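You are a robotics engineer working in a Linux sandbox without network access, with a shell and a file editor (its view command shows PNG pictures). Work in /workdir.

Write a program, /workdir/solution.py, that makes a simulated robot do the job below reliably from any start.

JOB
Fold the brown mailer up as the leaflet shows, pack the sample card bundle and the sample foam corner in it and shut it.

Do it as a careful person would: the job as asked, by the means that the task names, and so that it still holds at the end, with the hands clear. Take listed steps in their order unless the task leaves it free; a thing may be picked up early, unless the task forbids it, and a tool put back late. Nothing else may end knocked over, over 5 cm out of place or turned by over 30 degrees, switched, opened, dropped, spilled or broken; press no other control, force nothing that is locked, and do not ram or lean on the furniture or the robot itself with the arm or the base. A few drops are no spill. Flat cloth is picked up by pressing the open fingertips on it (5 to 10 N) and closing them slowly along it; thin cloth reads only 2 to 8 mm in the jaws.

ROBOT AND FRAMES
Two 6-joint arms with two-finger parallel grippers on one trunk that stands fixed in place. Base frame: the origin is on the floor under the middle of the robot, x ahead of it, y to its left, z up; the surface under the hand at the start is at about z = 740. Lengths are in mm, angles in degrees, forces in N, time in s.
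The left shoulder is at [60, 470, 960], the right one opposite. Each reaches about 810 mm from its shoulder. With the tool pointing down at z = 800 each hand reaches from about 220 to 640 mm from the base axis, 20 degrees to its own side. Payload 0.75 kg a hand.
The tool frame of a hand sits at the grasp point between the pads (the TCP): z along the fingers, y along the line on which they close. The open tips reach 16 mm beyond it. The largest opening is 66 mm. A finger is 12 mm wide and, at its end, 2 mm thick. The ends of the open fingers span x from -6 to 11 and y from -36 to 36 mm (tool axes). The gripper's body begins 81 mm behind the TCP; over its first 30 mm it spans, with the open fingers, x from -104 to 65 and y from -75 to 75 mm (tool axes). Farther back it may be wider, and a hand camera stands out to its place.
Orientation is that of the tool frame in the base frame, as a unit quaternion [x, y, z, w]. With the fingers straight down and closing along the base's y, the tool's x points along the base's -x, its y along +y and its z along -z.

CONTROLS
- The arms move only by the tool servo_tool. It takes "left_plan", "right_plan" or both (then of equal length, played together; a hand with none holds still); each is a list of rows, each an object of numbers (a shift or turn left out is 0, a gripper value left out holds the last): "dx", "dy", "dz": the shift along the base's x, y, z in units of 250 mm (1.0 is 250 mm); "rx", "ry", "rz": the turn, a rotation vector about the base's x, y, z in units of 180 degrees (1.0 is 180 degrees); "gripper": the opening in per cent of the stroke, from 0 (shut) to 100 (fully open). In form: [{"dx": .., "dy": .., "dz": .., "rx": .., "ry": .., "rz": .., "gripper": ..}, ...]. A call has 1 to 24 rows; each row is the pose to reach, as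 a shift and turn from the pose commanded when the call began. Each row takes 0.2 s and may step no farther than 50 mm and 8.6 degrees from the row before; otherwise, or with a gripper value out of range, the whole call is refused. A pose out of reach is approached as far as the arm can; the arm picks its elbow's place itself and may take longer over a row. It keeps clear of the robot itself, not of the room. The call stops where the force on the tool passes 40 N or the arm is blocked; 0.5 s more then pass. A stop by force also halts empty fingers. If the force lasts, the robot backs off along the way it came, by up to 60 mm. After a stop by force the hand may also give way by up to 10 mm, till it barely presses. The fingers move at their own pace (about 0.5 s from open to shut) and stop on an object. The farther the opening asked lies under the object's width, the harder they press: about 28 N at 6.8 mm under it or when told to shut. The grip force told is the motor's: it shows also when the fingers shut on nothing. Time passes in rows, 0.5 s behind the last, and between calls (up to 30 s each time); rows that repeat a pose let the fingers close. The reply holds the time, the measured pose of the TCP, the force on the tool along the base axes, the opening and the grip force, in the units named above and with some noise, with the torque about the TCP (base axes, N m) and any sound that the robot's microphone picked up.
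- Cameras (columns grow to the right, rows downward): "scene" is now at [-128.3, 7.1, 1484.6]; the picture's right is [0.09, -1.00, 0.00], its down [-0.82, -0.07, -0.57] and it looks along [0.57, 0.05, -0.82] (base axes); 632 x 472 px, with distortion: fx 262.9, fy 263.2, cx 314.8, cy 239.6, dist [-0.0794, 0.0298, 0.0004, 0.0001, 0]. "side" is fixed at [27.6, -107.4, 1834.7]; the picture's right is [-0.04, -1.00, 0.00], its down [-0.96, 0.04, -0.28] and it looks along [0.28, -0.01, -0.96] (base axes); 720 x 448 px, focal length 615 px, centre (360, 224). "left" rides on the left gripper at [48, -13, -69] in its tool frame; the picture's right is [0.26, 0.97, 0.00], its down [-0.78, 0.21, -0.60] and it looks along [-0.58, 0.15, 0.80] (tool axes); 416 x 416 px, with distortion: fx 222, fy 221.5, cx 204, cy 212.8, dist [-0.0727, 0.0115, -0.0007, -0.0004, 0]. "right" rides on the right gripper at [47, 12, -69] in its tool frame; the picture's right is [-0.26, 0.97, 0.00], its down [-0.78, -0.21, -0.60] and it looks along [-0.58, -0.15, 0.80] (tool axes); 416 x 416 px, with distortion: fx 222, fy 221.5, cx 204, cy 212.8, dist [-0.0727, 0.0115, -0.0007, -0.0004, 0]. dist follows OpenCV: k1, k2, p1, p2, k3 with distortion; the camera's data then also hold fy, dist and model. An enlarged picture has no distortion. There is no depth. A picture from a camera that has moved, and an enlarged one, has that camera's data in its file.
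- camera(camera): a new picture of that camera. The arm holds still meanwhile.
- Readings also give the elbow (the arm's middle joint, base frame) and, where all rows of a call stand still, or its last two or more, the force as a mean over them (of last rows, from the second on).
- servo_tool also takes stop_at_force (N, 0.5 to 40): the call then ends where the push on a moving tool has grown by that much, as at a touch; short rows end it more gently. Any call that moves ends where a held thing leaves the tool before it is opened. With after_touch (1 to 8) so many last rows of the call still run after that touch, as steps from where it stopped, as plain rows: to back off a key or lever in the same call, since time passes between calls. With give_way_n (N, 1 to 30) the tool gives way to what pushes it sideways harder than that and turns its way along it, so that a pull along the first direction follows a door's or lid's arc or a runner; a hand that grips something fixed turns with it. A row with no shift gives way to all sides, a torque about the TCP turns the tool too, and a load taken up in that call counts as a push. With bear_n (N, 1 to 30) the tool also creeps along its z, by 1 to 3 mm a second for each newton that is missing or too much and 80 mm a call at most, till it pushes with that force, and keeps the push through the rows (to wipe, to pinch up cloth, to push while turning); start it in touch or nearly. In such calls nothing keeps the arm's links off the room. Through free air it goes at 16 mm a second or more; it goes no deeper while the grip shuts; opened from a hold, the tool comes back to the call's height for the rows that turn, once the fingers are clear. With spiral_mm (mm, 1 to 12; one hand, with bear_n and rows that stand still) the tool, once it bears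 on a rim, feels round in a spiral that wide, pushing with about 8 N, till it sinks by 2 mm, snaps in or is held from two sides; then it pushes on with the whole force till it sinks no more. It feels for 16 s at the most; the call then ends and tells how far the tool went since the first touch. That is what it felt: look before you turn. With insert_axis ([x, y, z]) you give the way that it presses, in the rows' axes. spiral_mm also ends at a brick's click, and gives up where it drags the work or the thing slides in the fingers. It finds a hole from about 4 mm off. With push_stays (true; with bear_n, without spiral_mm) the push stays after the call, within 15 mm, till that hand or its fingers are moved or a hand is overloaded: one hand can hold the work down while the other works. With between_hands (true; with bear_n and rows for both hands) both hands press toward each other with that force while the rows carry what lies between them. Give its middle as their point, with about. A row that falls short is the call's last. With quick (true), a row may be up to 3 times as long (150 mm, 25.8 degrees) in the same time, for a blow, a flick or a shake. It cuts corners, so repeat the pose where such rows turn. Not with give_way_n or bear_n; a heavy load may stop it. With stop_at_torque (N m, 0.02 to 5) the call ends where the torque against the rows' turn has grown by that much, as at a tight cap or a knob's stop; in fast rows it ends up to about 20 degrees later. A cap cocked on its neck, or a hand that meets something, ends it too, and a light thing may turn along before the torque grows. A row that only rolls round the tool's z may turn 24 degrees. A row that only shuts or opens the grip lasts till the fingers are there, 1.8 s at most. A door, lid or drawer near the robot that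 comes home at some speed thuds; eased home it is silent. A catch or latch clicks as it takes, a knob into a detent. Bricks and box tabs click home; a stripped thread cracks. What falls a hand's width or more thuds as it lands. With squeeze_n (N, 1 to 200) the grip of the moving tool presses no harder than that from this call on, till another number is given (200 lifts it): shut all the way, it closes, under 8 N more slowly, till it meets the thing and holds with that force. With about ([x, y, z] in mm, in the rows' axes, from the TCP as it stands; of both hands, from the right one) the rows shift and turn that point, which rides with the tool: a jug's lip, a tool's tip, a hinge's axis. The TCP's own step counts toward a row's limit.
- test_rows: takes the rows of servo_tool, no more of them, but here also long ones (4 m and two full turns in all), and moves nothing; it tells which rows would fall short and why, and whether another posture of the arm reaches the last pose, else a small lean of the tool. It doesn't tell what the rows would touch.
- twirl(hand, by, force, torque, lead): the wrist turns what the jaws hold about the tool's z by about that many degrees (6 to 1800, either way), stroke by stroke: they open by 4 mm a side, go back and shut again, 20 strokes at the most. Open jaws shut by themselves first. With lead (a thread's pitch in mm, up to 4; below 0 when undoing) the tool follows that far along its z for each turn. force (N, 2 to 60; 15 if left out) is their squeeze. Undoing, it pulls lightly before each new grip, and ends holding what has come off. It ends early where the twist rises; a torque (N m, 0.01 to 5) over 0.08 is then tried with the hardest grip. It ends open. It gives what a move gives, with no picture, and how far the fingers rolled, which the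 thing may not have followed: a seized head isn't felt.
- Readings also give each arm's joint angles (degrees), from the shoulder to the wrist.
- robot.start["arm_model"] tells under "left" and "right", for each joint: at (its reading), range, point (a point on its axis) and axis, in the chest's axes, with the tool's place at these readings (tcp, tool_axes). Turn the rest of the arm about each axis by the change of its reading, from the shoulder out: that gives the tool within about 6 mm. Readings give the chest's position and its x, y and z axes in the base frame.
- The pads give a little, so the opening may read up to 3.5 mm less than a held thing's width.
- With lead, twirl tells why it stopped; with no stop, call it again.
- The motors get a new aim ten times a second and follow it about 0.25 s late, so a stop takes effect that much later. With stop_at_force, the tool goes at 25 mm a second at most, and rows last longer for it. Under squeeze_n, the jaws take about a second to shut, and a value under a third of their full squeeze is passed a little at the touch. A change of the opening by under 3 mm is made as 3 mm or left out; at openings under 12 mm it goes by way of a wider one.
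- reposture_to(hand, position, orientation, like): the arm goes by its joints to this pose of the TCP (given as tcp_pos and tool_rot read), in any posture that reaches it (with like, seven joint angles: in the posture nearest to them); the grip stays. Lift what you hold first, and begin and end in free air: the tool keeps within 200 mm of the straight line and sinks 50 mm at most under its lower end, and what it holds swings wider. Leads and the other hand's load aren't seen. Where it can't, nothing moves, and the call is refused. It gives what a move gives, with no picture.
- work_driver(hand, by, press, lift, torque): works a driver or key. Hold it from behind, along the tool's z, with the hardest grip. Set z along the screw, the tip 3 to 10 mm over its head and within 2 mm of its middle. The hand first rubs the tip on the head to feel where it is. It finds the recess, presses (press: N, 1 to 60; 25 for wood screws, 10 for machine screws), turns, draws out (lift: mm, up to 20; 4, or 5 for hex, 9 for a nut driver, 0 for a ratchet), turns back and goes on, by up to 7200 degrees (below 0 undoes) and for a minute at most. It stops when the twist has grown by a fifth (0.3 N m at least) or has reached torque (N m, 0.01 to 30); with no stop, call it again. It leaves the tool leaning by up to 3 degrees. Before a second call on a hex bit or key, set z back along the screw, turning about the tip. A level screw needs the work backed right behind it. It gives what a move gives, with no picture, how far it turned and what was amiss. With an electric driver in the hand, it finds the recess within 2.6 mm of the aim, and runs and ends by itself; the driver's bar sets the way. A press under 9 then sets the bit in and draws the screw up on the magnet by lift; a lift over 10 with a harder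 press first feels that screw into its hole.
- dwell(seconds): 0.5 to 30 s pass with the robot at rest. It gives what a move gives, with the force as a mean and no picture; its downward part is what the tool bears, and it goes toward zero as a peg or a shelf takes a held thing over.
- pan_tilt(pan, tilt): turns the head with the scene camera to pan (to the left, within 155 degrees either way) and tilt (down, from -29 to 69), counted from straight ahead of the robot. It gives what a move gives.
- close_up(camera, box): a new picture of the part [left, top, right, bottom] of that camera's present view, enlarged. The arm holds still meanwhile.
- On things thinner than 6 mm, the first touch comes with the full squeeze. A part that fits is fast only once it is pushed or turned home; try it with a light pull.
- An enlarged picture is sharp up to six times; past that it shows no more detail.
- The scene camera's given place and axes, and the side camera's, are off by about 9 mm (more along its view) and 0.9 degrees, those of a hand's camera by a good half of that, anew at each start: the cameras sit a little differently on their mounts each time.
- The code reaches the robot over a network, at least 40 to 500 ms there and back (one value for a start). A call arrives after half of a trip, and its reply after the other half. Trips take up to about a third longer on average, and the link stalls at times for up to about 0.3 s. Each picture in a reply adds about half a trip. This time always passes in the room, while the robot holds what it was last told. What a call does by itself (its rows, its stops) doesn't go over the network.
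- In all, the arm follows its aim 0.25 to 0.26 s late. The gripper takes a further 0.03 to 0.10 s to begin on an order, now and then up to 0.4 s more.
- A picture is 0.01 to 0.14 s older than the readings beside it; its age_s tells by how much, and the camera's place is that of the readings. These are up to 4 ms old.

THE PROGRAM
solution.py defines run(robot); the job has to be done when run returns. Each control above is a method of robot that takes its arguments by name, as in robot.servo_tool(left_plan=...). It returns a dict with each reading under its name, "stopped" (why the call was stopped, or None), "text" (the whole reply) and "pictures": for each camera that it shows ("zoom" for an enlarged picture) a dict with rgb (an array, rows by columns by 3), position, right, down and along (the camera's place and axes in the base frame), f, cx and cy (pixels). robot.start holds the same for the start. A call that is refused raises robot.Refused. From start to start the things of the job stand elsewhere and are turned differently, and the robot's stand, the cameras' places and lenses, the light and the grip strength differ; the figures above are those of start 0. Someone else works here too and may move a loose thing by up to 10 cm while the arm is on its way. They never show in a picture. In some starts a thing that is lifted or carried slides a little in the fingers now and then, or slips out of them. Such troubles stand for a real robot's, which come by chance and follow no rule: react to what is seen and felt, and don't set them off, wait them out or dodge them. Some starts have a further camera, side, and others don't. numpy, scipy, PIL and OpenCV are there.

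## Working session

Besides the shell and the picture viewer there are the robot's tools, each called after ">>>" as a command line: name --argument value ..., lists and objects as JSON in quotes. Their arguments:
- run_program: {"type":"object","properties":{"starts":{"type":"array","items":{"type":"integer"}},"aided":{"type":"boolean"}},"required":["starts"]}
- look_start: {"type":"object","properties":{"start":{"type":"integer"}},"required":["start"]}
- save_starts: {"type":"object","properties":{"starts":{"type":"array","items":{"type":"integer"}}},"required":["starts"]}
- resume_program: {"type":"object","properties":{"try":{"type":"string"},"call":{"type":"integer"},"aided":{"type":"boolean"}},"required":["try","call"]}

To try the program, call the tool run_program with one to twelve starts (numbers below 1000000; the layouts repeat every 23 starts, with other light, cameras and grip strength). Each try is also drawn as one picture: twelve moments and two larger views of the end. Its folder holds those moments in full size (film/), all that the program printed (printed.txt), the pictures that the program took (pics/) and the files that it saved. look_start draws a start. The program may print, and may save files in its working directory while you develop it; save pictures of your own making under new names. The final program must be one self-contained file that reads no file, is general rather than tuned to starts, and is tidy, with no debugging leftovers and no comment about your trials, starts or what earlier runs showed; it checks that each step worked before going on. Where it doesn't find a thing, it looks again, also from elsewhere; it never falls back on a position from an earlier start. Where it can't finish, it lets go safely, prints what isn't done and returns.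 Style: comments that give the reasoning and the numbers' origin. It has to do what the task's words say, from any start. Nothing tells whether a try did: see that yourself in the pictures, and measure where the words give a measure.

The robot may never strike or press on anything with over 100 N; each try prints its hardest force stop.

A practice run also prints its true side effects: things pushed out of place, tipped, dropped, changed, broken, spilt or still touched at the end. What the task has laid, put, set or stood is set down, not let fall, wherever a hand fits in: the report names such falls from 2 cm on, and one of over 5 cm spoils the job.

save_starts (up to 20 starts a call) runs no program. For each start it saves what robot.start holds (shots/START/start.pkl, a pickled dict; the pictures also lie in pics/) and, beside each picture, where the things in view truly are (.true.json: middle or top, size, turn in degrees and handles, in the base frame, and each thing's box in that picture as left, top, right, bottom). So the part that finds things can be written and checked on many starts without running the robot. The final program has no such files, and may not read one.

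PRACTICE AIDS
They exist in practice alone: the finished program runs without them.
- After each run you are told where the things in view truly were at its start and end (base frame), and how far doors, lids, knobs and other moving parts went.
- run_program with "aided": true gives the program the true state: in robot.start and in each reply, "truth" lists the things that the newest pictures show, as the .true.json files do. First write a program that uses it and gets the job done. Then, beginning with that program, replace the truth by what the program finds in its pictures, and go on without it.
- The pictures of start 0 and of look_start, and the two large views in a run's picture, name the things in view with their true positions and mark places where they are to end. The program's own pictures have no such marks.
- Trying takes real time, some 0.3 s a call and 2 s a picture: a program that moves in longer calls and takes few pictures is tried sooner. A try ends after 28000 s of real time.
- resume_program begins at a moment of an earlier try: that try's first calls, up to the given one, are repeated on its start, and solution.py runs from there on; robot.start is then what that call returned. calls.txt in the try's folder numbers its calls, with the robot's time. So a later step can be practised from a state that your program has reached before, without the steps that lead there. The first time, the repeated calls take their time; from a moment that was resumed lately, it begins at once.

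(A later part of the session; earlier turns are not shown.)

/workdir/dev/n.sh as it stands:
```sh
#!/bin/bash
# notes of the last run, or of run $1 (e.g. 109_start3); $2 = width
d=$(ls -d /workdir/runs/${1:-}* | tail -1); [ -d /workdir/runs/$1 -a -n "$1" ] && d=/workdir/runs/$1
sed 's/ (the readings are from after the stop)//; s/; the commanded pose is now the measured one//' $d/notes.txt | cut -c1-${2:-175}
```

```bash
cd /workdir; cat src/g_hands.py; cat src/d_arm.py
```

```text
# ---------------------------------------------------------------- simple moves
UP = np.array([0.0, 0.0, 1.0])


def finger(R, toward, opening):
    """The end of the finger that lies toward a direction, in the tool frame."""
    return TIP + [0, np.sign(R[:, 1] @ toward) * opening / 2, 0]


class Hands(Cell):
    """Moves that the steps of the job are made of; places are in the mailer's frame."""

    def way(self, point, R, opening=None, tip=TIP, push=(0, 0, 0)):
        R = self.mailer.axes @ R
        return Way(self.mailer.world(point) - R @ tip, R, opening, self.mailer.axes @ push)

    def where(self, hand, tip=TIP):
        p, R = self.arm[hand].pose()
        return self.mailer.local(p + R @ tip)

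    def comfort(self, hand, ways, mailers=None):
        """The worst margin along some poses: to the room and the mailer in mm, and to the joints' limits and singular bends."""
        arm, worst = self.arm[hand], 30
        edges = [edge_points(m, self.overview.position)[0][::3] for m in mailers or [self.mailer]]
        q = arm.posture(ways[0].p, ways[0].R)
        for way, near in zip(ways, itertools.cycle(edges)):
            q = None if q is None else arm.solve(way.p, way.R, q)
            if q is None:
                return -np.inf
            angles = np.degrees(q)
            worst = min(worst, self.room.clearance(way) - 8, off_hand(way, near) - 14,
                        abs(angles[4]) - 8, angles[2] - 35, 152 - angles[2], 170 - np.abs(angles[[3, 5]]).max())
        return worst

    def go(self, hand, *ways, **options):
        return self.move({hand: ways}, **options)

    def touch(self, hand, *ways, step=6, turn=4, **options):
        """A slow move in contact."""
        return self.move({hand: ways}, step=step, turn=turn, free=False, **options)

    def wait(self, seconds):
        self.take(self.robot.dwell(seconds=seconds))

    def swing(self, **goals):
        """Takes hands through free air by their joints, never lower than the lower end of the way."""
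        ways = {}
        for hand, goal in goals.items():
            arm = self.arm[hand]
            arm.trim = np.zeros(3)
            q = arm.posture(goal.p, goal.R)
            if q is None:
                raise Blocked(f'the {hand} arm does not reach {np.round(goal.p + TABLE)}')
            count = 1 + int(np.abs(q - arm.wanted).max() / np.radians(4.5))
            poses = [arm.pose(between_q) for between_q in np.linspace(arm.wanted, q, count + 1)]
            floor = min(poses[0][0][2], goal.p[2])
            ways[hand] = [Way([*p[:2], max(p[2], floor)], R, goal.opening) for p, R in poses[1:]]
        self.move(ways, step=48, turn=8.4)
        for hand, goal in goals.items():
            del self.arm[hand].trail[:-1]
            if not self.arm[hand].synced:
                self.reposture(hand, goal.p, goal.R)

    def shift(self, hand, by, opening=None, **options):
        """Ends any push and moves straight from where the hand is."""
        arm = self.arm[hand]
        p, R = arm.pose()
        arm.wanted, arm.trim = arm.q, np.zeros(3)
        return self.go(hand, Way(p + self.mailer.axes @ by, R, opening), **options)

    def rest(self, *hands):
        """An upturned wrist has to pass through its singular place, which only the robot's own joint move can do."""
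        upright = {hand: Way(REST[hand], DOWN) for hand in hands if self.arm[hand].q[4] > 0}
        if upright:
            self.swing(**upright)
        for hand in hands:
            if np.linalg.norm(self.arm[hand].pose()[0] - REST[hand]) > 8:
                self.reposture(hand, REST[hand], DOWN)

    def settle(self, hand, way, within=0.8):
        """Goes to a pose in free air and trims the aim until the fingertips stand over it."""
        arm = self.arm[hand]
        for attempt in range(4):
            self.go(hand, way, free=attempt == 0)
            p, R = arm.pose()
            miss = (way.p + way.R @ TIP - p - R @ TIP) * [1, 1, 0]
            if np.abs(miss).max() < within:
                break
            arm.trim = arm.trim + miss

    def follow(self, hand, *ways, step=9, give=20):
        """A slow move against a light load: what the soft arm lags behind is added to its aim, up to give mm."""
        arm = self.arm[hand]
        for way in ways:
            for _ in range(3):
                self.touch(hand, way, step=step, turn=6)
                p, R = arm.pose()
                miss = way.p + way.R @ TIP - p - R @ TIP
                arm.trim = arm.trim + 0.7 * miss
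                arm.trim *= give / max(give, np.linalg.norm(arm.trim))
                if np.linalg.norm(miss) < 3.5:
                    break

    def press(self, hand, way):
        """Comes down on a surface and bears on it."""
        return self.touch(hand, *[Way(way.p, way.R, way.opening)] * 2, way, step=4)

    def hold(self, hand, point, R, force=20):
        """Pins the mailer to the table with the shut fingertips."""
        point, back = np.array([*point, 6.0][:3]), -R[:, 2]
        self.swing(**{hand: self.way(point + 50 * back + 75 * UP, R, 0)})
        self.go(hand, self.way(point + 12 * UP, R))
        self.press(hand, self.way(point, R, push=-force * UP))
        self.confirm()

    def confirm(self):
        """Someone may have moved the mailer while a hand was on its way; once it is pinned, nobody can."""
        before = self.mailer
        self.mailer = search_mailer(self.close_up(before.world([[x, y, 0] for x in (-260, 260) for y in (-130, 300)])),
                                    before, range(-24, 25, 4), 120)
        self.say('confirm', self.mailer.off(before)) if self.mailer.off(before) > 9 else 0
        if self.mailer.off(before) > 18:
            raise Moved('the mailer keeps being moved')
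        self.mailer = before

    def let_go(self, hand):
        self.shift(hand, 12 * UP, step=6, free=False)
        back = -self.mailer.axes.T @ self.arm[hand].pose()[1][:, 2]
        self.shift(hand, 50 * back + 65 * UP)
# ---------------------------------------------------------------- the arms
JOINTS = [0, 1, 3, 4, 5, 6]          # the third of the seven readings is a fixed joint
OPEN = 66.0
TIP = np.array([2.5, 0.0, 16.0])     # middle between the finger ends, in the tool frame
# The soft joints: degrees of give for each N m, and the usual size of three causes of lag with how much they vary:
# a constant, a sag for each N m of gravity, and friction (which at the shoulder grows with the load).
GIVE = np.radians([0.75, 0.26, 0.27, 0.7, 0.55, 0.7])
USUAL_LAG = np.radians([[0, 0, 0.25], [0.35, 0.09, 0.6], [0, 0.19, 0.55], [0, 0.4, 0.23], [0, 0.3, 0.25], [0, 0, 0.38]])
LAG_SPREAD = np.radians([0.3, 0.05, 0.12])
LAG_NOISE = np.radians(0.25)


class Way:
    """A pose of the TCP to pass through, the opening (None keeps it) and the force to exert there."""

    def __init__(self, p, R, opening=None, push=(0, 0, 0)):
        self.p, self.R, self.opening, self.push = np.asarray(p, float), R, opening, np.asarray(push, float)


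class Arm:
    """One arm's kinematics, the errors of its readings, and how its soft joints lag behind their command."""

    def __init__(self, hand, start):
        model, chest = start['arm_model'][hand], np.array(start['chest position']) - TABLE
        self.hand = hand
        self.rest = np.radians(np.array(model['at'])[JOINTS])
        self.limits = np.radians(np.array(model['range'])[JOINTS])
        self.points = np.array(model['point'])[JOINTS] + chest
        self.axes = np.array([unit(a) for a in np.array(model['axis'])[JOINTS]])
        self.tcp = np.array(model['tcp']) + chest
        self.tool = Rotation.from_matrix(np.array(model['tool_axes']).T).as_matrix()
        self.errors = np.zeros(18)       # joint zeros; shift and turn of the arm's foot; the same of its camera
        self.lag_terms, self.lag_doubt = USUAL_LAG.copy(), np.array([np.diag(LAG_SPREAD ** 2)] * 6)
        self.read(start)
        self.wanted, self.command, self.heading = self.q, self.q, np.zeros(6)
        self.opening, self.push, self.synced = OPEN, np.zeros(3), False
        self.trim = np.zeros(3)          # a local correction of the aim
        self.trail = []                  # the commands and openings since the hand was last in free air

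    def read(self, reply):
        self.q = np.radians(np.array(reply[self.hand + '_joint angles'])[JOINTS])
        self.force = np.array(reply[self.hand + '_force'])
        self.width = reply[self.hand + '_gripper_width']

    def chain(self, q):
        """TCP, tool axes, joint places and joint axes as the robot itself reckons them."""
        R, t, points, axes = np.eye(3), np.zeros(3), [], []
        for point, axis, angle in zip(self.points, self.axes, q - self.rest):
            points.append(R @ point + t)
            axes.append(R @ axis)
            Q = spin(axis * angle)
            R, t = R @ Q, t + R @ (point - Q @ point)
        return R @ self.tcp + t, R @ self.tool, np.array(points), np.array(axes)

    def pose(self, q=None, errors=None):
        """The true TCP and tool axes at these joint readings."""
        errors = self.errors if errors is None else errors
        p, R = self.chain((self.q if q is None else q) + errors[:6])[:2]
        Q = spin(errors[9:12])
        return self.points[1] + errors[6:9] + Q @ (p - self.points[1]), Q @ R

    def solve(self, p, R, q, limited=True):
        """Joint readings near q for a true pose, or None where it is out of reach."""
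        for _ in range(40):
            p1, R1 = self.pose(q)
            miss = np.r_[p - p1, 200 * turn_between(R1, R)]      # 200 mm: from the wrist to the TCP
            if np.abs(miss).max() < 0.05:
                return q if not limited or ((q > self.limits[:, 0]) & (q < self.limits[:, 1])).all() else None
            tcp, _, points, axes = self.chain(q + self.errors[:6])
            J = np.r_[np.cross(axes, tcp - points).T, 200 * axes.T]
            step = np.linalg.solve(J.T @ J + 4 * np.eye(6), J.T @ miss)
            q = q + step * min(1, 0.4 / np.abs(step).max())
        return None

    def posture(self, p, R, bend=1):
        """The posture for a pose: elbow up, and the wrist bent downward (1) or upward (-1)."""
        away = p - self.points[0]
        waist = np.arctan2(away[1], away[0]) * np.sign(self.axes[0, 2])
        q = self.solve(p, R, np.r_[waist, np.radians([10, 100, 0, 70, 0])], limited=False)
        if q is None:
            return None
        if wrap(q[4], 2 * np.pi) * bend < 0:
            q = q * [1, 1, 1, 1, -1, 1] + [0, 0, 0, np.pi, 0, np.pi]
        return self.solve(p, R, wrap(q, 2 * np.pi))

    def load(self, q):
        """Gravity's torque on the joints, from rough link masses (kg); only its change with posture matters."""
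        p, R, points, axes = self.chain(q)
        masses = ((0.8, 1, 0.3 * points[1] + 0.7 * points[2]), (0.55, 2, 0.4 * points[2] + 0.6 * points[3]),
                  (0.4, 3, 0.4 * points[3] + 0.6 * points[4]), (0.85, 5, p - 110 * R[:, 2]))
        torque = np.zeros(6)
        for mass, last, centre in masses:
            torque[:last + 1] += mass * (axes * np.cross(centre - points, [0, 0, -0.00981])).sum(1)[:last + 1]
        return torque

    def lag_causes(self, q, heading):
        load = self.load(q)
        return np.c_[np.ones(6), load, -heading * np.array([1, 0.08 + 0.142 * abs(load[1]), 1, 1, 1, 1])]

    def lag(self, q, heading):
        """Reading minus command in free air, for joints that last moved in the given senses."""
        return (self.lag_terms * self.lag_causes(q, heading)).sum(1)

    def learn(self, joints):
        """Refines the lag terms of these joints with the lag now read (a Kalman update)."""
        causes, surprise = self.lag_causes(self.q, self.heading), self.q - self.command - self.lag(self.q, self.heading)
        for k in np.flatnonzero(joints):
            gain = self.lag_doubt[k] @ causes[k] / (causes[k] @ self.lag_doubt[k] @ causes[k] + LAG_NOISE ** 2)
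            self.lag_terms[k] += gain * np.clip(surprise[k], -3 * LAG_NOISE, 3 * LAG_NOISE)
            self.lag_doubt[k] -= np.outer(gain, causes[k] @ self.lag_doubt[k])

    def push_lost(self):
        """The robot may end a hard push without a word: the hand is still in its place, but reads next to no force."""
        hard = np.linalg.norm(self.push) > 18
        return hard and self.force @ -self.push < 0.3 * self.push @ self.push and np.linalg.norm(self.pose()[0] - self.pose(self.wanted)[0]) < 12

    def lead(self, q, push):
        """How far the joints must be commanded beyond q for the fingertips to exert a force."""
        p, R, points, axes = self.chain(q)
        return GIVE * (np.cross(axes, p + R @ TIP - points) @ push) / 1000


def between(pose0, pose1, step, turn, least=1):
    """Evenly spaced poses after pose0 up to pose1, at most step mm and turn degrees apart."""
    (p0, R0), (p1, R1) = pose0, pose1
    v = turn_between(R0, R1)
    n = int(max(1, least, np.ceil(np.linalg.norm(p1 - p0) / step), np.ceil(np.degrees(np.linalg.norm(v)) / turn)))
    return [(p0 + (p1 - p0) * i / n, spin(v * i / n) @ R0) for i in range(1, n + 1)]


class Arms:
    """Moves both arms along true poses; each joint is commanded ahead by its sag and friction."""

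    def __init__(self, robot):
        self.robot = robot
        self.arm = {hand: Arm(hand, robot.start) for hand in HANDS}
        self.reply, self.clicks, self.stopped = robot.start, 0, ''
        self.patience = np.inf           # how many more stops the present step may meet
        self.order = list(HANDS)         # the hand that moved last comes first

    def take(self, reply):
        self.reply = reply
        self.clicks += str(reply.get('heard', '')).count('click')
        for arm in self.arm.values():
            arm.read(reply)
        return reply

    def reposture(self, hand, p, R, bend=1):
        """Goes to a pose by the robot's own joint move; after this the command is known in absolute terms."""
        arm = self.arm[hand]
        q = arm.posture(p, R, bend)
        if q is None:
            raise Blocked(f'the {hand} arm does not reach {np.round(p + TABLE)}')
        command = q - arm.lag(q, 0)
        p, R = arm.chain(command)[:2]
        try:
            self.take(self.robot.reposture_to(hand=hand, position=(p + TABLE).tolist(), like=np.insert(np.degrees(command), 2, 0).tolist(),
                                              orientation=Rotation.from_matrix(R).as_quat().tolist()))
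        except self.robot.Refused as reason:
            raise Blocked(f'the {hand} arm finds no way to {np.round(p + TABLE)}') from reason
        arm.command, arm.wanted, arm.push, arm.trim, arm.synced, arm.trail = command, q, np.zeros(3), np.zeros(3), True, []

    def rows(self, commands):
        """Rows for the first commands, as many as one call takes, and how many commands are done after each."""
        plans, done = {hand: [] for hand in commands}, []
        begin = last = {hand: self.arm[hand].chain(self.arm[hand].command)[:2] for hand in commands}
        for i in range(max(map(len, commands.values()))):
            now = {hand: path[min(i, len(path) - 1)] for hand, path in commands.items()}
            poses = {hand: self.arm[hand].chain(q)[:2] for hand, (q, _) in now.items()}
            steps = {hand: between(last[hand], poses[hand], 49, 8.5) for hand in commands}
            count = max(map(len, steps.values()))
            if len(done) + count > 24:
                break
            for hand, (p0, R0) in begin.items():
                for p, R in steps[hand] + steps[hand][-1:] * (count - len(steps[hand])):
                    values = np.r_[(p - p0) / 250, turn_between(R0, R) / np.pi]
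                    plans[hand].append(dict(zip(('dx', 'dy', 'dz', 'rx', 'ry', 'rz'), values.tolist())))
                    if now[hand][1] is not None:
                        plans[hand][-1]['gripper'] = float(100 * now[hand][1] / OPEN)
            done += [i] * (count - 1) + [i + 1]
            last = poses
        return {hand + '_plan': plan for hand, plan in plans.items()}, done

    def reset(self, moving):
        """An overload resets the commands of both arms; returns what makes a still hand take up its push again."""
        still = {hand: [(arm.command, None)] * 2 for hand, arm in self.arm.items() if hand not in moving}
        for arm in self.arm.values():
            arm.command, arm.synced = arm.q - arm.lag(arm.q, 0), False
        return still

    def play(self, commands, carrying=False, **options):
        """Sends lists of (joint command, opening); returns False if the robot was stopped on the way."""
        moving = list(commands)
        if any(arm.push_lost() for arm in self.arm.values()):
            self.say('PUSH LOST', self.reply['text'][-150:])
            commands = commands | self.reset(moving)
        while True:
            plans, done = self.rows(commands)
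            reply = self.take(self.robot.servo_tool(**plans, **options))
            stopped, short = reply['stopped'], re.search(r'(left|right) hand out of reach.*', reply['text'])
            row = re.search(r'row (\d+)', stopped or (short[0] if short else ''))
            count = max(1, done[min(int(row[1]), len(done)) - 1] if row else done[-1])
            for hand, path in commands.items():
                arm = self.arm[hand]
                for arm.command, opening in path[:count]:
                    arm.opening = arm.opening if opening is None else opening
                    arm.trail.append((arm.command, arm.opening))
            if short and not stopped:
                # The robot ends a call at a row that it cannot reach, and its command is then a little off ours.
                self.say('SHORT', short[0][50:])
                for hand in moving:
                    arm = self.arm[hand]
                    arm.wanted, arm.synced = arm.q, arm.synced and hand != short[1]
                self.stopped = short[0]
                return False
            if not stopped and count >= max(map(len, commands.values())):
                return True
            commands = {hand: path[count:] or path[-1:] for hand, path in commands.items()}
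            if not stopped:
                continue
            still = self.reset(moving)
            commands |= still
            # A panel that slides along the fingers is also reported as a lost load; that is no reason to stop.
            if carrying or 'left the tool' not in stopped:
                for hand in moving:
                    self.arm[hand].wanted, self.arm[hand].push = self.arm[hand].q, np.zeros(3)
                if still:
                    self.play(still)
                self.stopped = stopped
                return False

    def move(self, ways, step=40, turn=7, free=True, steady=False, **options):
        """Moves hands through lists of Ways, in rows of step mm and turn degrees; free says that nothing is touched."""
        commands, ends = {}, {}
        for hand, way in ways.items():
            arm, commands[hand] = self.arm[hand], []
            q, heading, push, run = arm.wanted, arm.heading, arm.push, np.zeros(6)
            last, goal = arm.pose(q), q + arm.lead(q, push)
            for point in way:
                p, next_push = point.p + arm.trim, point.push
                # A push grows by 4 N a row at most, so that the lagging arm lands softly.
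                poses = between(last, (p, point.R), step, turn, np.ceil(np.abs(next_push - push).max() / 4))
                for pose, force in zip(poses, np.linspace(push, next_push, len(poses) + 1)[1:]):
                    q = arm.solve(*pose, q)
                    if q is None:
                        raise Blocked(f'the {hand} arm does not reach {np.round(pose[0] + TABLE)}')
                    change = q + arm.lead(q, force) - goal
                    goal = goal + change
                    heading = heading if steady else np.clip(heading + change / np.radians(0.08), -1, 1)
                    run = np.where(run * change >= 0, run, 0) + change
                    commands[hand].append((goal - arm.lag(q, heading), point.opening))
                last, push = (p, point.R), next_push
            ends[hand] = q, heading, push, run
        self.order.sort(key=lambda hand: hand not in ways)
        if not self.play(commands, **options):
            self.patience -= 1
            if self.patience < 0:
                raise Blocked(f'the {self.order[0]} hand is blocked')
            return False
        for hand, (q, heading, push, run) in ends.items():
            arm = self.arm[hand]
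            arm.wanted, arm.heading, arm.push = q, heading, push
            if free and arm.synced and not push.any():
                # Only a joint that has run clear of its sticking range tells anything about its lag.
                arm.learn(np.abs(run) > np.radians(0.7))
        return True

    def retreat(self):
        """Takes the hands back into free air the way they came, first the one that moved last.

        Jaws that have been open do not shut again on the way, or they might carry the mailer off.
        """
        for hand in self.order:
            arm = self.arm[hand]
            if len(arm.trail) > 1:
                here = np.argmin([np.linalg.norm(arm.pose(q + arm.lag(q, 0))[0] - arm.pose()[0]) for q, _ in arm.trail])
                commands, openings = zip(*arm.trail[here::-1])
                openings = np.maximum(openings, np.minimum(np.maximum.accumulate(openings), 20))
                self.play({hand: list(zip(commands, openings))}, squeeze_n=200)
                arm.wanted, arm.push, arm.trail = arm.q, np.zeros(3), []
```

```bash
cd /workdir; for s in 3 4; do echo == $s; dev/n.sh 114_start$s 200 | awk '/CK packed/{f=1} f' | head -70; done
```

```text
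== 3
CK packed 627
#628 look 342 13 -89 (-3 +1 -1 t0)  ~ lw=0/13
    lid -2 0 10 0
    true flap=0 lw=13 lid=-2 rw=-1
  45 l[-76,-21,63] w0 F[0,1,27] r[106,49,96] w35 F[2,5,-1] | li=85 lt=95 ri=86 rw=28 [343,12,-90,1] 
  85 l[-77,-21,63] w0 F[-3,-1,28] r[89,54,105] w53 F[9,1,1] | li=86 lt=95 ri=86 rw=33 [339,12,-91,1] 
  132 l[-76,-22,63] w0 F[2,2,22] r[53,47,109] w48 F[0,2,1] | li=85 lt=95 lid=33 rw=17 [336,11,-93,0] 
  pinched l[-76,-21,63] w0 F[0,0,25] r[45,51,109] w0 F[5,-5,4] | li=85 lt=95 lid=14 rw=30 [337,12,-93,0] 
#666 look 325 13 -97 (-3 +1 +0 t0)  ~ rw=0/17
    lid 8 0 10 20
    true flap=0 lw=13 lid=6 rw=17
    drag (-75, -24, 65) (75, -24, 65)
#679 look 353 9 -91 (-3 +1 -0 t0)  
  45 l[-77,-21,62] w0 F[-1,0,26] r[106,48,96] w36 F[1,5,-2] | li=86 lt=95 rw=38 [354,8,-92,2] 
  85 l[-77,-22,62] w0 F[-2,0,26] r[89,54,107] w54 F[7,4,2] | li=86 lt=95 rw=38 [351,7,-94,2] 
  132 l[-76,-23,63] w0 F[4,2,21] r[54,50,110] w48 F[3,0,2] | li=85 lt=95 lid=32 [349,8,-95,0] 
  pinched l[-77,-22,63] w0 F[-1,0,25] r[48,56,108] w0 F[4,-2,2] | li=86 lt=95 rw=30 [350,9,-94,0] 
#713 look 336 9 -100 (-2 +0 +0 t0)  
    lid 8 0 10 20
    true flap=0 lw=13 lid=6 rw=21
    drag (-75, -24, 65) (75, -24, 65)
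#726 look 344 11 -93 (-3 +0 -0 t0)  
  45 l[-75,-21,63] w0 F[0,0,25] r[105,49,96] w36 F[1,4,-2] | li=85 lt=95 rw=44 [346,10,-93,0] 
  85 l[-75,-22,62] w0 F[-2,-2,26] r[90,55,106] w54 F[6,6,1] | li=85 lt=95 rw=36 [343,10,-95,1] 
  132 l[-75,-22,62] w0 F[-1,0,25] r[58,53,110] w47 F[5,2,3] | li=85 lt=95 lid=33 [342,10,-95,0] 
  pinched l[-75,-22,62] w0 F[-1,0,27] r[45,52,110] w0 F[3,-1,1] | li=85 lt=95 lid=16 rw=25 [342,10,-95,0] 
#759 look 328 11 -101 (-3 +1 -0 t0)  
    lid 8 5 10 30
    true flap=0 lw=13 lid=6 rw=22
    drag (-75, -24, 65) (75, -24, 65)
#772 look 342 10 -92 (-3 +0 -0 t0)  
  45 l[-74,-22,63] w0 F[-1,1,25] r[106,49,97] w36 F[1,3,-2] | li=85 lt=95 rw=44 [344,10,-93,1] 
  85 l[-75,-22,63] w0 F[-2,-1,26] r[90,55,106] w54 F[6,6,0] | li=85 lt=95 rw=38 [341,10,-94,1] 
  132 l[-75,-22,62] w0 F[1,0,24] r[57,53,109] w47 F[5,3,3] | li=85 lt=95 lid=34 rw=18 [341,10,-95,0] 
  pinched l[-75,-22,62] w0 F[1,-1,24] r[45,54,111] w0 F[3,-2,2] | flap=0 li=85 lt=95 lid=15 rw=24 [341,10,-94,0] 
#806 look 326 11 -101 (-3 +1 -1 t0)  
    lid 8 5 20 30
    true flap=0 lw=13 lid=6 rw=22
    drag (-75, -24, 65) (75, -24, 65)
#819 look 341 12 -92 (-3 +0 -0 t0)  
  45 l[-76,-21,63] w0 F[-1,1,25] r[105,47,95] w36 F[0,4,-1] | li=85 lt=95 lw=13 rw=43 [343,12,-93,1] 
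  85 l[-76,-21,63] w0 F[-2,0,26] r[89,55,106] w54 F[4,6,-1] | li=85 lt=95 lw=13 rw=38 [340,12,-94,1] 
  132 l[-76,-22,63] w0 F[3,1,22] r[56,52,109] w48 F[5,1,3] | li=85 lt=95 lw=9 lid=32 rw=19 [338,12,-95,0] 
  pinched l[-77,-22,63] w0 F[1,1,24] r[44,52,110] w0 F[4,-2,3] | flap=0 li=85 lt=95 lw=13 lid=14 [339,13,-95,0] 
#851 look 323 14 -102 (-3 +1 -1 t0)  
    lid 8 5 20 30
    true flap=0 lw=13 lid=6 rw=23
    drag (-75, -24, 65) (75, -24, 65)
#865 look 342 12 -92 (-2 +1 -1 t0)  
  45 l[-75,-21,62] w0 F[0,1,26] r[105,49,97] w36 F[2,4,-2] | li=85 lt=95 lw=13 rw=42 [344,11,-92,0] 
  85 l[-75,-21,63] w0 F[-3,-1,28] r[90,54,106] w54 F[7,5,0] | li=85 lt=95 lw=13 rw=37 [340,11,-94,1] 
  132 l[-75,-22,62] w0 F[0,1,25] r[56,53,108] w47 F[5,2,4] | li=85 lt=95 lw=8 lid=33 rw=18 [339,11,-94,0] 
  pinched l[-75,-22,62] w0 F[2,0,25] r[45,52,109] w0 F[4,-2,3] | flap=0 li=85 lt=95 lw=13 lid=16 [339,11,-94,0] 
#898 look 326 12 -100 (-3 +0 -1 t0)  
    lid 8 5 20 30
    true flap=0 lw=13 lid=6 rw=23
    drag (-75, -24, 65) (75, -24, 65)
#911 look 351 10 -92 (-3 +1 -1 t0)  
  45 l[-75,-21,63] w0 F[1,2,25] r[106,49,95] w36 F[1,3,-2] | li=85 lt=95 lw=13 rw=43 [353,9,-92,0] 
  85 l[-76,-21,63] w0 F[-3,0,27] r[90,55,106] w54 F[7,6,0] | li=85 lt=95 lw=13 rw=40 [351,9,-93,1] 
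  132 l[-76,-21,63] w0 F[3,2,22] r[56,53,111] w47 F[5,2,3] | li=85 lt=95 lw=8 lid=32 rw=19 [349,9,-94,0] 
  pinched l[-76,-21,63] w0 F[2,1,23] r[45,53,110] w0 F[5,-2,3] | flap=0 li=85 lt=95 lw=13 lid=15 rw=24 [350,10,-93,0] 
#944 look 335 10 -100 (-3 +1 +0 t0)  
    lid 8 5 20 30
    true flap=0 lw=13 lid=7 rw=23
    drag (-75, -24, 65) (75, -24, 65)
#957 look 343 11 -93 (-3 +0 -0 t0)  
  45 l[-76,-20,63] w0 F[0,1,26] r[105,49,96] w36 F[1,4,-2] | li=85 lt=95 lw=13 rw=42 [345,11,-93,0] 
  85 l[-76,-21,63] w0 F[-3,-1,27] r[90,55,106] w54 F[9,4,3] | li=85 lt=94 lw=13 rw=40 [343,11,-95,1] 
  132 l[-76,-21,63] w0 F[0,0,24] r[57,54,110] w47 F[5,2,3] | li=85 lt=95 lw=7 lid=33 rw=18 [342,11,-95,0] 
== 4
CK packed 620
#621 look 342 12 -89 (+5 +1 +0 t0)  ~ lw=0/16
    lid 0 -5 10 0
    true flap=1 lw=16 lid=-3 rw=-1
  45 l[-78,-20,62] w0 F[2,2,23] r[102,42,96] w36 F[3,0,2] | li=85 lt=95 lw=16 ri=86 rw=50 [335,11,-90,1] 
  85 l[-78,-20,62] w0 F[-4,0,27] r[90,55,107] w54 F[6,6,1] | li=85 lt=95 lw=16 ri=86 rw=41 [334,11,-91,2] 
  132 l[-78,-21,62] w0 F[0,2,25] r[59,56,109] w47 F[6,2,4] | li=85 lt=95 lid=30 ri=86 rw=24 [333,12,-91,0] 
  pinched l[-78,-21,62] w0 F[-1,1,24] r[47,56,107] w0 F[3,-1,2] | li=85 lt=95 lw=15 lid=10 rw=30 [334,13,-90,0] 
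#663 look 322 14 -99 (+5 +2 +0 t0)  ~ rw=0/28
    lid 6 0 20 30
    true flap=1 lw=15 lid=4 rw=28
    drag (-75, -24, 65) (75, -24, 65)
#676 look 342 11 -91 (+5 +1 +1 t0)  
  45 l[-75,-23,62] w0 F[1,1,25] r[106,49,96] w36 F[-1,4,-1] | li=85 lt=95 lw=15 rw=44 [337,10,-92,0] 
  85 l[-75,-23,62] w0 F[0,1,24] r[84,47,106] w54 F[2,-2,1] | li=85 lt=95 lw=15 lid=1 rw=95 [336,10,-92,0] 
  132 l[-75,-23,62] w0 F[1,1,25] r[57,55,109] w48 F[3,-2,1] | li=85 lt=95 lw=15 lid=-5 rw=139 [336,10,-92,0] 
  pinched l[-76,-22,62] w0 F[-1,1,25] r[50,58,109] w6 F[4,-3,1] | li=85 lt=95 lw=15 lid=-1 rw=172 [339,12,-91,0] 
#707 look 342 15 -91 (+4 +2 +0 t0)  
    lid -4 5 10 95
    true flap=1 lw=15 lid=-3 rw=94
  45 l[-105,49,96] w36 F[-1,2,-1] r[76,-21,63] w0 F[-2,1,25] | li=85 lw=41 ri=85 rt=95 [336,13,-90,0] 
  85 l[-88,53,106] w54 F[-7,4,2] r[77,-22,63] w0 F[-1,1,26] | li=85 lw=38 ri=85 rt=95 [334,13,-89,1] 
  132 l[-54,52,109] w47 F[-5,2,2] r[77,-22,62] w0 F[-2,1,25] | li=85 lw=19 lid=33 ri=85 rt=95 [333,12,-89,0] 
  pinched l[-45,55,111] w0 F[-2,-2,1] r[77,-22,62] w0 F[-3,0,26] | flap=1 lw=26 lid=13 ri=85 rt=95 [334,12,-89,0] 
#742 look 328 14 -83 (+5 +2 -0 t0)  ~ lw=10/22
    lid 10 -5 20 95
    true flap=1 lw=22 lid=5 rw=94
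    drag (-75, -24, 65) (75, -24, 65)
#755 look 353 6 -90 (+4 +1 +0 t0)  
  45 l[-105,49,97] w36 F[-2,3,-1] r[77,-21,63] w0 F[-1,2,24] | lw=42 ri=85 rt=95 [348,4,-90,0] 
  85 l[-90,54,106] w54 F[-5,7,-1] r[77,-21,62] w0 F[2,0,25] | lw=39 ri=85 rt=95 [345,5,-88,1] 
  132 l[-56,52,109] w48 F[-4,0,2] r[77,-22,63] w0 F[-2,3,24] | lid=33 ri=85 rt=95 [344,5,-88,0] 
  pinched l[-45,53,108] w0 F[-5,-3,4] r[77,-22,62] w0 F[-1,2,25] | lw=28 lid=15 ri=85 rt=95 [345,4,-88,0] 
#788 look 335 6 -81 (+4 +1 +0 t0)  
    lid 12 -10 20 95
    true flap=1 lw=23 lid=6 rw=94
    drag (-75, -24, 65) (75, -24, 65)
#801 look 346 10 -88 (+4 +1 +0 t0)  
  45 l[-105,49,96] w36 F[-1,4,-1] r[77,-20,63] w0 F[0,0,26] | lw=40 ri=85 rt=95 [342,9,-88,0] 
  85 l[-90,55,107] w54 F[-8,6,2] r[77,-21,63] w0 F[3,0,26] | lw=38 ri=85 rt=95 [339,10,-86,1] 
  132 l[-53,48,109] w48 F[-2,1,4] r[77,-21,64] w0 F[-1,0,24] | lw=15 lid=36 ri=85 rt=95 [337,10,-85,0] 
  pinched l[-49,55,107] w0 F[-3,-1,1] r[77,-21,64] w0 F[1,-1,26] | lw=27 ri=85 rt=95 [338,9,-86,0] 
#834 look 332 10 -80 (+5 +0 +0 t0)  
    lid 14 -5 20 95
    true flap=1 lw=23 lid=9 rw=94
    drag (-75, -24, 65) (75, -24, 65)
#847 look 343 7 -88 (+4 +1 -0 t0)  
  45 l[-106,49,95] w36 F[-1,3,-2] r[76,-20,63] w0 F[0,1,28] | lw=37 ri=85 rt=95 [339,6,-88,0] 
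  85 l[-90,55,106] w54 F[-6,6,-1] r[76,-21,63] w0 F[2,-1,28] | lw=37 ri=85 rt=95 [336,7,-87,1] 
  132 l[-52,48,109] w48 F[0,0,4] r[76,-21,63] w0 F[-5,4,23] | lw=14 lid=36 ri=85 rt=95 [334,7,-86,0] 
  pinched l[-46,52,108] w0 F[-4,-3,2] r[76,-21,63] w0 F[0,1,26] | flap=1 lw=28 ri=85 rt=95 [335,7,-86,0] 
#881 look 329 7 -80 (+5 +0 +1 t0)  
    lid 14 -5 20 95
    true flap=1 lw=23 lid=10 rw=94
    drag (-75, -24, 65) (75, -24, 65)
#894 look 341 9 -87 (+5 +2 -0 t0)  
  45 l[-106,49,96] w36 F[-1,3,-1] r[76,-22,63] w0 F[0,0,27] | lw=39 ri=85 rt=95 [336,7,-87,0] 
  85 l[-90,54,106] w54 F[-8,5,1] r[76,-22,62] w0 F[2,0,28] | lw=37 ri=85 rt=95 [333,8,-85,0] 
  132 l[-53,49,109] w48 F[-2,0,4] r[76,-22,63] w0 F[-1,1,25] | lw=14 lid=36 ri=85 rt=95 [332,7,-85,0] 
  pinched l[-49,55,107] w0 F[-4,-1,1] r[76,-22,63] w0 F[0,-1,27] | lw=25 ri=85 rt=95 [334,7,-86,0] 
#928 look 326 8 -79 (+4 +0 +1 t0)  
    lid 16 -10 20 95
    true flap=1 lw=22 lid=10 rw=94
    drag (-75, -24, 65) (75, -24, 65)
#941 look 340 9 -87 (+5 +2 +0 t0)  
  45 l[-106,49,96] w36 F[1,4,-3] r[76,-21,62] w0 F[-1,1,27] | lw=34 ri=85 rt=95 [335,7,-87,1] 
  85 l[-90,55,107] w54 F[-6,7,1] r[76,-22,62] w0 F[1,0,27] | lw=38 ri=85 rt=95 [332,8,-86,1] 
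  132 l[-54,50,109] w48 F[-1,0,4] r[76,-21,63] w0 F[-6,3,21] | lw=16 lid=35 ri=85 rt=95 [331,7,-85,0] 
  pinched l[-49,56,107] w0 F[-4,-1,2] r[76,-21,63] w0 F[0,0,27] | lw=27 lid=11 ri=85 rt=95 [332,6,-86,0] 
#975 look 325 7 -80 (+4 +0 +0 t0)  
```

```bash
cd /workdir; dev/n.sh 114_start0 220 | awk '/CK right/{f=1} f' | head -90
```

```text
CK right 551
  under l[-158,1,18] w40 F[-1,-1,2] r[46,3,4] w0 F[-5,2,27] | li=29 ri=86 [394,8,-88,0] 
  raised l[-133,4,41] w46 F[-3,0,-1] r[46,3,4] w0 F[-4,2,27] | lo=26 ri=86 [394,8,-88,0] 
  raised l[-112,4,55] w60 F[-2,0,-2] r[46,3,4] w0 F[-4,3,28] | lo=42 ri=86 [394,8,-88,0] 
  raised l[-87,3,73] w66 F[-3,-1,-4] r[46,3,4] w0 F[-4,2,29] | lbe=87 li=3 lo=71 lt=-7 lw=15 ri=86 [393,8,-89,0] 
  roll 74 l[-78,10,65] w41 F[-1,-1,1] r[46,3,4] w0 F[-4,3,29] | lo=23 lw=15 ri=86 [393,8,-89,0] 
  roll 61 l[-74,8,54] w38 F[-1,-4,6] r[46,3,4] w0 F[-6,5,25] | back=90 lbe=84 lo=23 lw=15 ri=86 [393,8,-89,0] 
  roll 89 l[-84,6,49] w0 F[0,-2,13] r[46,3,4] w0 F[-5,4,26] | back=91 lbe=96 lo=23 lw=15 ri=86 [393,8,-89,0] 
  over l[-84,6,49] w0 F[0,-2,14] r[-89,-42,82] w0 F[2,-1,0] | back=91 lbe=96 li=19 lo=23 lw=15 ri=86 [393,7,-89,0]  c[-403, -13, 8] yaw58 t0 f[378, 17, 8] yaw167 t0
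  eased l[-83,6,49] w0.0 F[-1,-2,17] r[-88,-42,68] w0.0 F[-5,1,25] g22 | 23.3 -0.2 18.9 foot u205.9 z72.8 b91 f88 [393,7,-89,0]
  opened l[-82,5,49] w20.0 F[0,-1,0] r[-88,-42,68] w0.0 F[-3,1,28] g0 | 23.1 -0.2 18.9 foot u206.2 z72.4 b91 f87 [393,7,-89,0]
  pressed 25 l[-82,5,49] w20.0 F[0,-1,-1] r[-88,-42,68] w0.0 F[-3,2,29] g0 | 23.1 -0.2 18.9 foot u206.2 z72.4 b91 f87 [393,7,-89,0]
  pressed 28 l[-82,5,50] w20.0 F[0,0,0] r[-88,-42,68] w0.0 F[-4,1,32] g0 | 23.1 -0.2 18.9 foot u206.2 z72.4 b91 f87 [393,7,-89,0]
  pressed 31 l[-82,6,51] w20.0 F[-1,-1,0] r[-88,-41,68] w0.0 F[-2,1,37] g0 | 23.1 -0.2 18.9 foot u206.2 z72.4 b91 f87 [393,7,-89,0]
STOP 601 stopped in row 1 (right hand): the force on the tool passed its limit at 43 N
#611 look 388 1 -89 (-5 -5 -0 t0) lw=16/15 ~ li=90/19 lt=90/-0 lo=90/23
#612 look 388 1 -89 (-5 -5 -0 t0) lw=15/15 ~ lo=0/23
#613 look 388 1 -89 (-5 -5 -0 t0) lw=16/15 ~ li=71/19 lt=39/-0 lo=50/23
#614 look 388 1 -89 (-5 -5 -0 t0) lw=15/15 ~ li=64/19 lo=50/23
    misfits 42.41 24.87 49.56 44.64
#615 look 388 1 -89 (-5 -5 -0 t0) lo=19/23 back=90/nan 
  under l[-158,3,18] w40 F[-2,-1,1] r[46,3,4] w0 F[-8,5,29] | lbe=86 lo=41 ri=86 [391,5,-89,0] 
  raised l[-133,2,39] w45 F[-3,-1,-4] r[47,2,3] w0 F[-6,5,29] | lbe=88 li=6 lo=68 ri=86 [391,5,-89,0] 
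  raised l[-120,4,50] w59 F[-5,-2,-6] r[47,2,4] w0 F[-2,1,29] | back=86 lbe=89 li=-10 lo=87 lt=-6 ri=86 [391,4,-88,0] 
  raised l[-108,14,59] w64 F[-13,-1,-6] r[51,5,5] w0 F[3,-2,38] | back=85 lbe=96 lfe=102 li=-17 lo=91 ri=86 [396,1,-92,3] 
STOP 632 stopped in row 2 (right hand): the force on the tool passed its limit at 42 N
    PUSH LOST  row 2 (right hand): the force on the tool passed its limit at 42 N
STOP 634 stopped in row 3 (right hand): the force on the tool passed its limit at 45 N
    PUSH LOST  row 3 (right hand): the force on the tool passed its limit at 45 N
    TROUBLE the left hand is blocked
STOP 636 stopped in row 4 (right hand): the force on the tool passed its limit at 52 N
    PUSH LOST  row 4 (right hand): the force on the tool passed its limit at 52 N
#645 look 366 9 -74 (-4 -6 -0 t0) lw=28/33 ~ li=90/3 lt=90/1 lo=90/46
#648 look 366 10 -74 (-4 -5 -0 t0) lw=33/33 ~ li=24/3 lo=19/46
#651 look 365 10 -74 (-5 -5 -0 t0) lw=33/33 ~ li=71/3 lt=39/1
#654 look 365 10 -74 (-5 -5 -0 t0) lw=33/33 ~ li=64/3
    misfits 51.83 39.37 45.18 42.03
#655 look 366 10 -74 (-4 -5 -0 t0) lo=34/46 back=87/nan ~ li=24/3
    drag (-30, 15, 5) (75, -24, 65)
STOP 660 stopped in row 4 (left hand): the force on the tool passed its limit at 45 N
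#671 look 183 -99 -85 (-45 +45 -29 t89)  
    drag (-30, 15, 5) (75, -24, 65)
STOP 673 stopped in row 3 (left hand): the force on the tool passed its limit at 41 N
    TROUBLE the right hand is blocked
#681 look 301 -136 -46 (+64 +8 +6 t90) lw=40/nan 
#687 look 209 -77 -106 (-28 +67 -54 t90) lw=37/nan 
#690 look 218 -79 -105 (-19 +65 -53 t90) lw=37/nan 
#693 look 216 -81 -105 (-21 +63 -53 t90) lw=32/nan 
    misfits 177.59 94.05 43.14 44.17
#694 look 220 -79 -105 (-17 +65 -53 t90) lo=100/nan back=120/90 
FAILED the left wall is not locked
```

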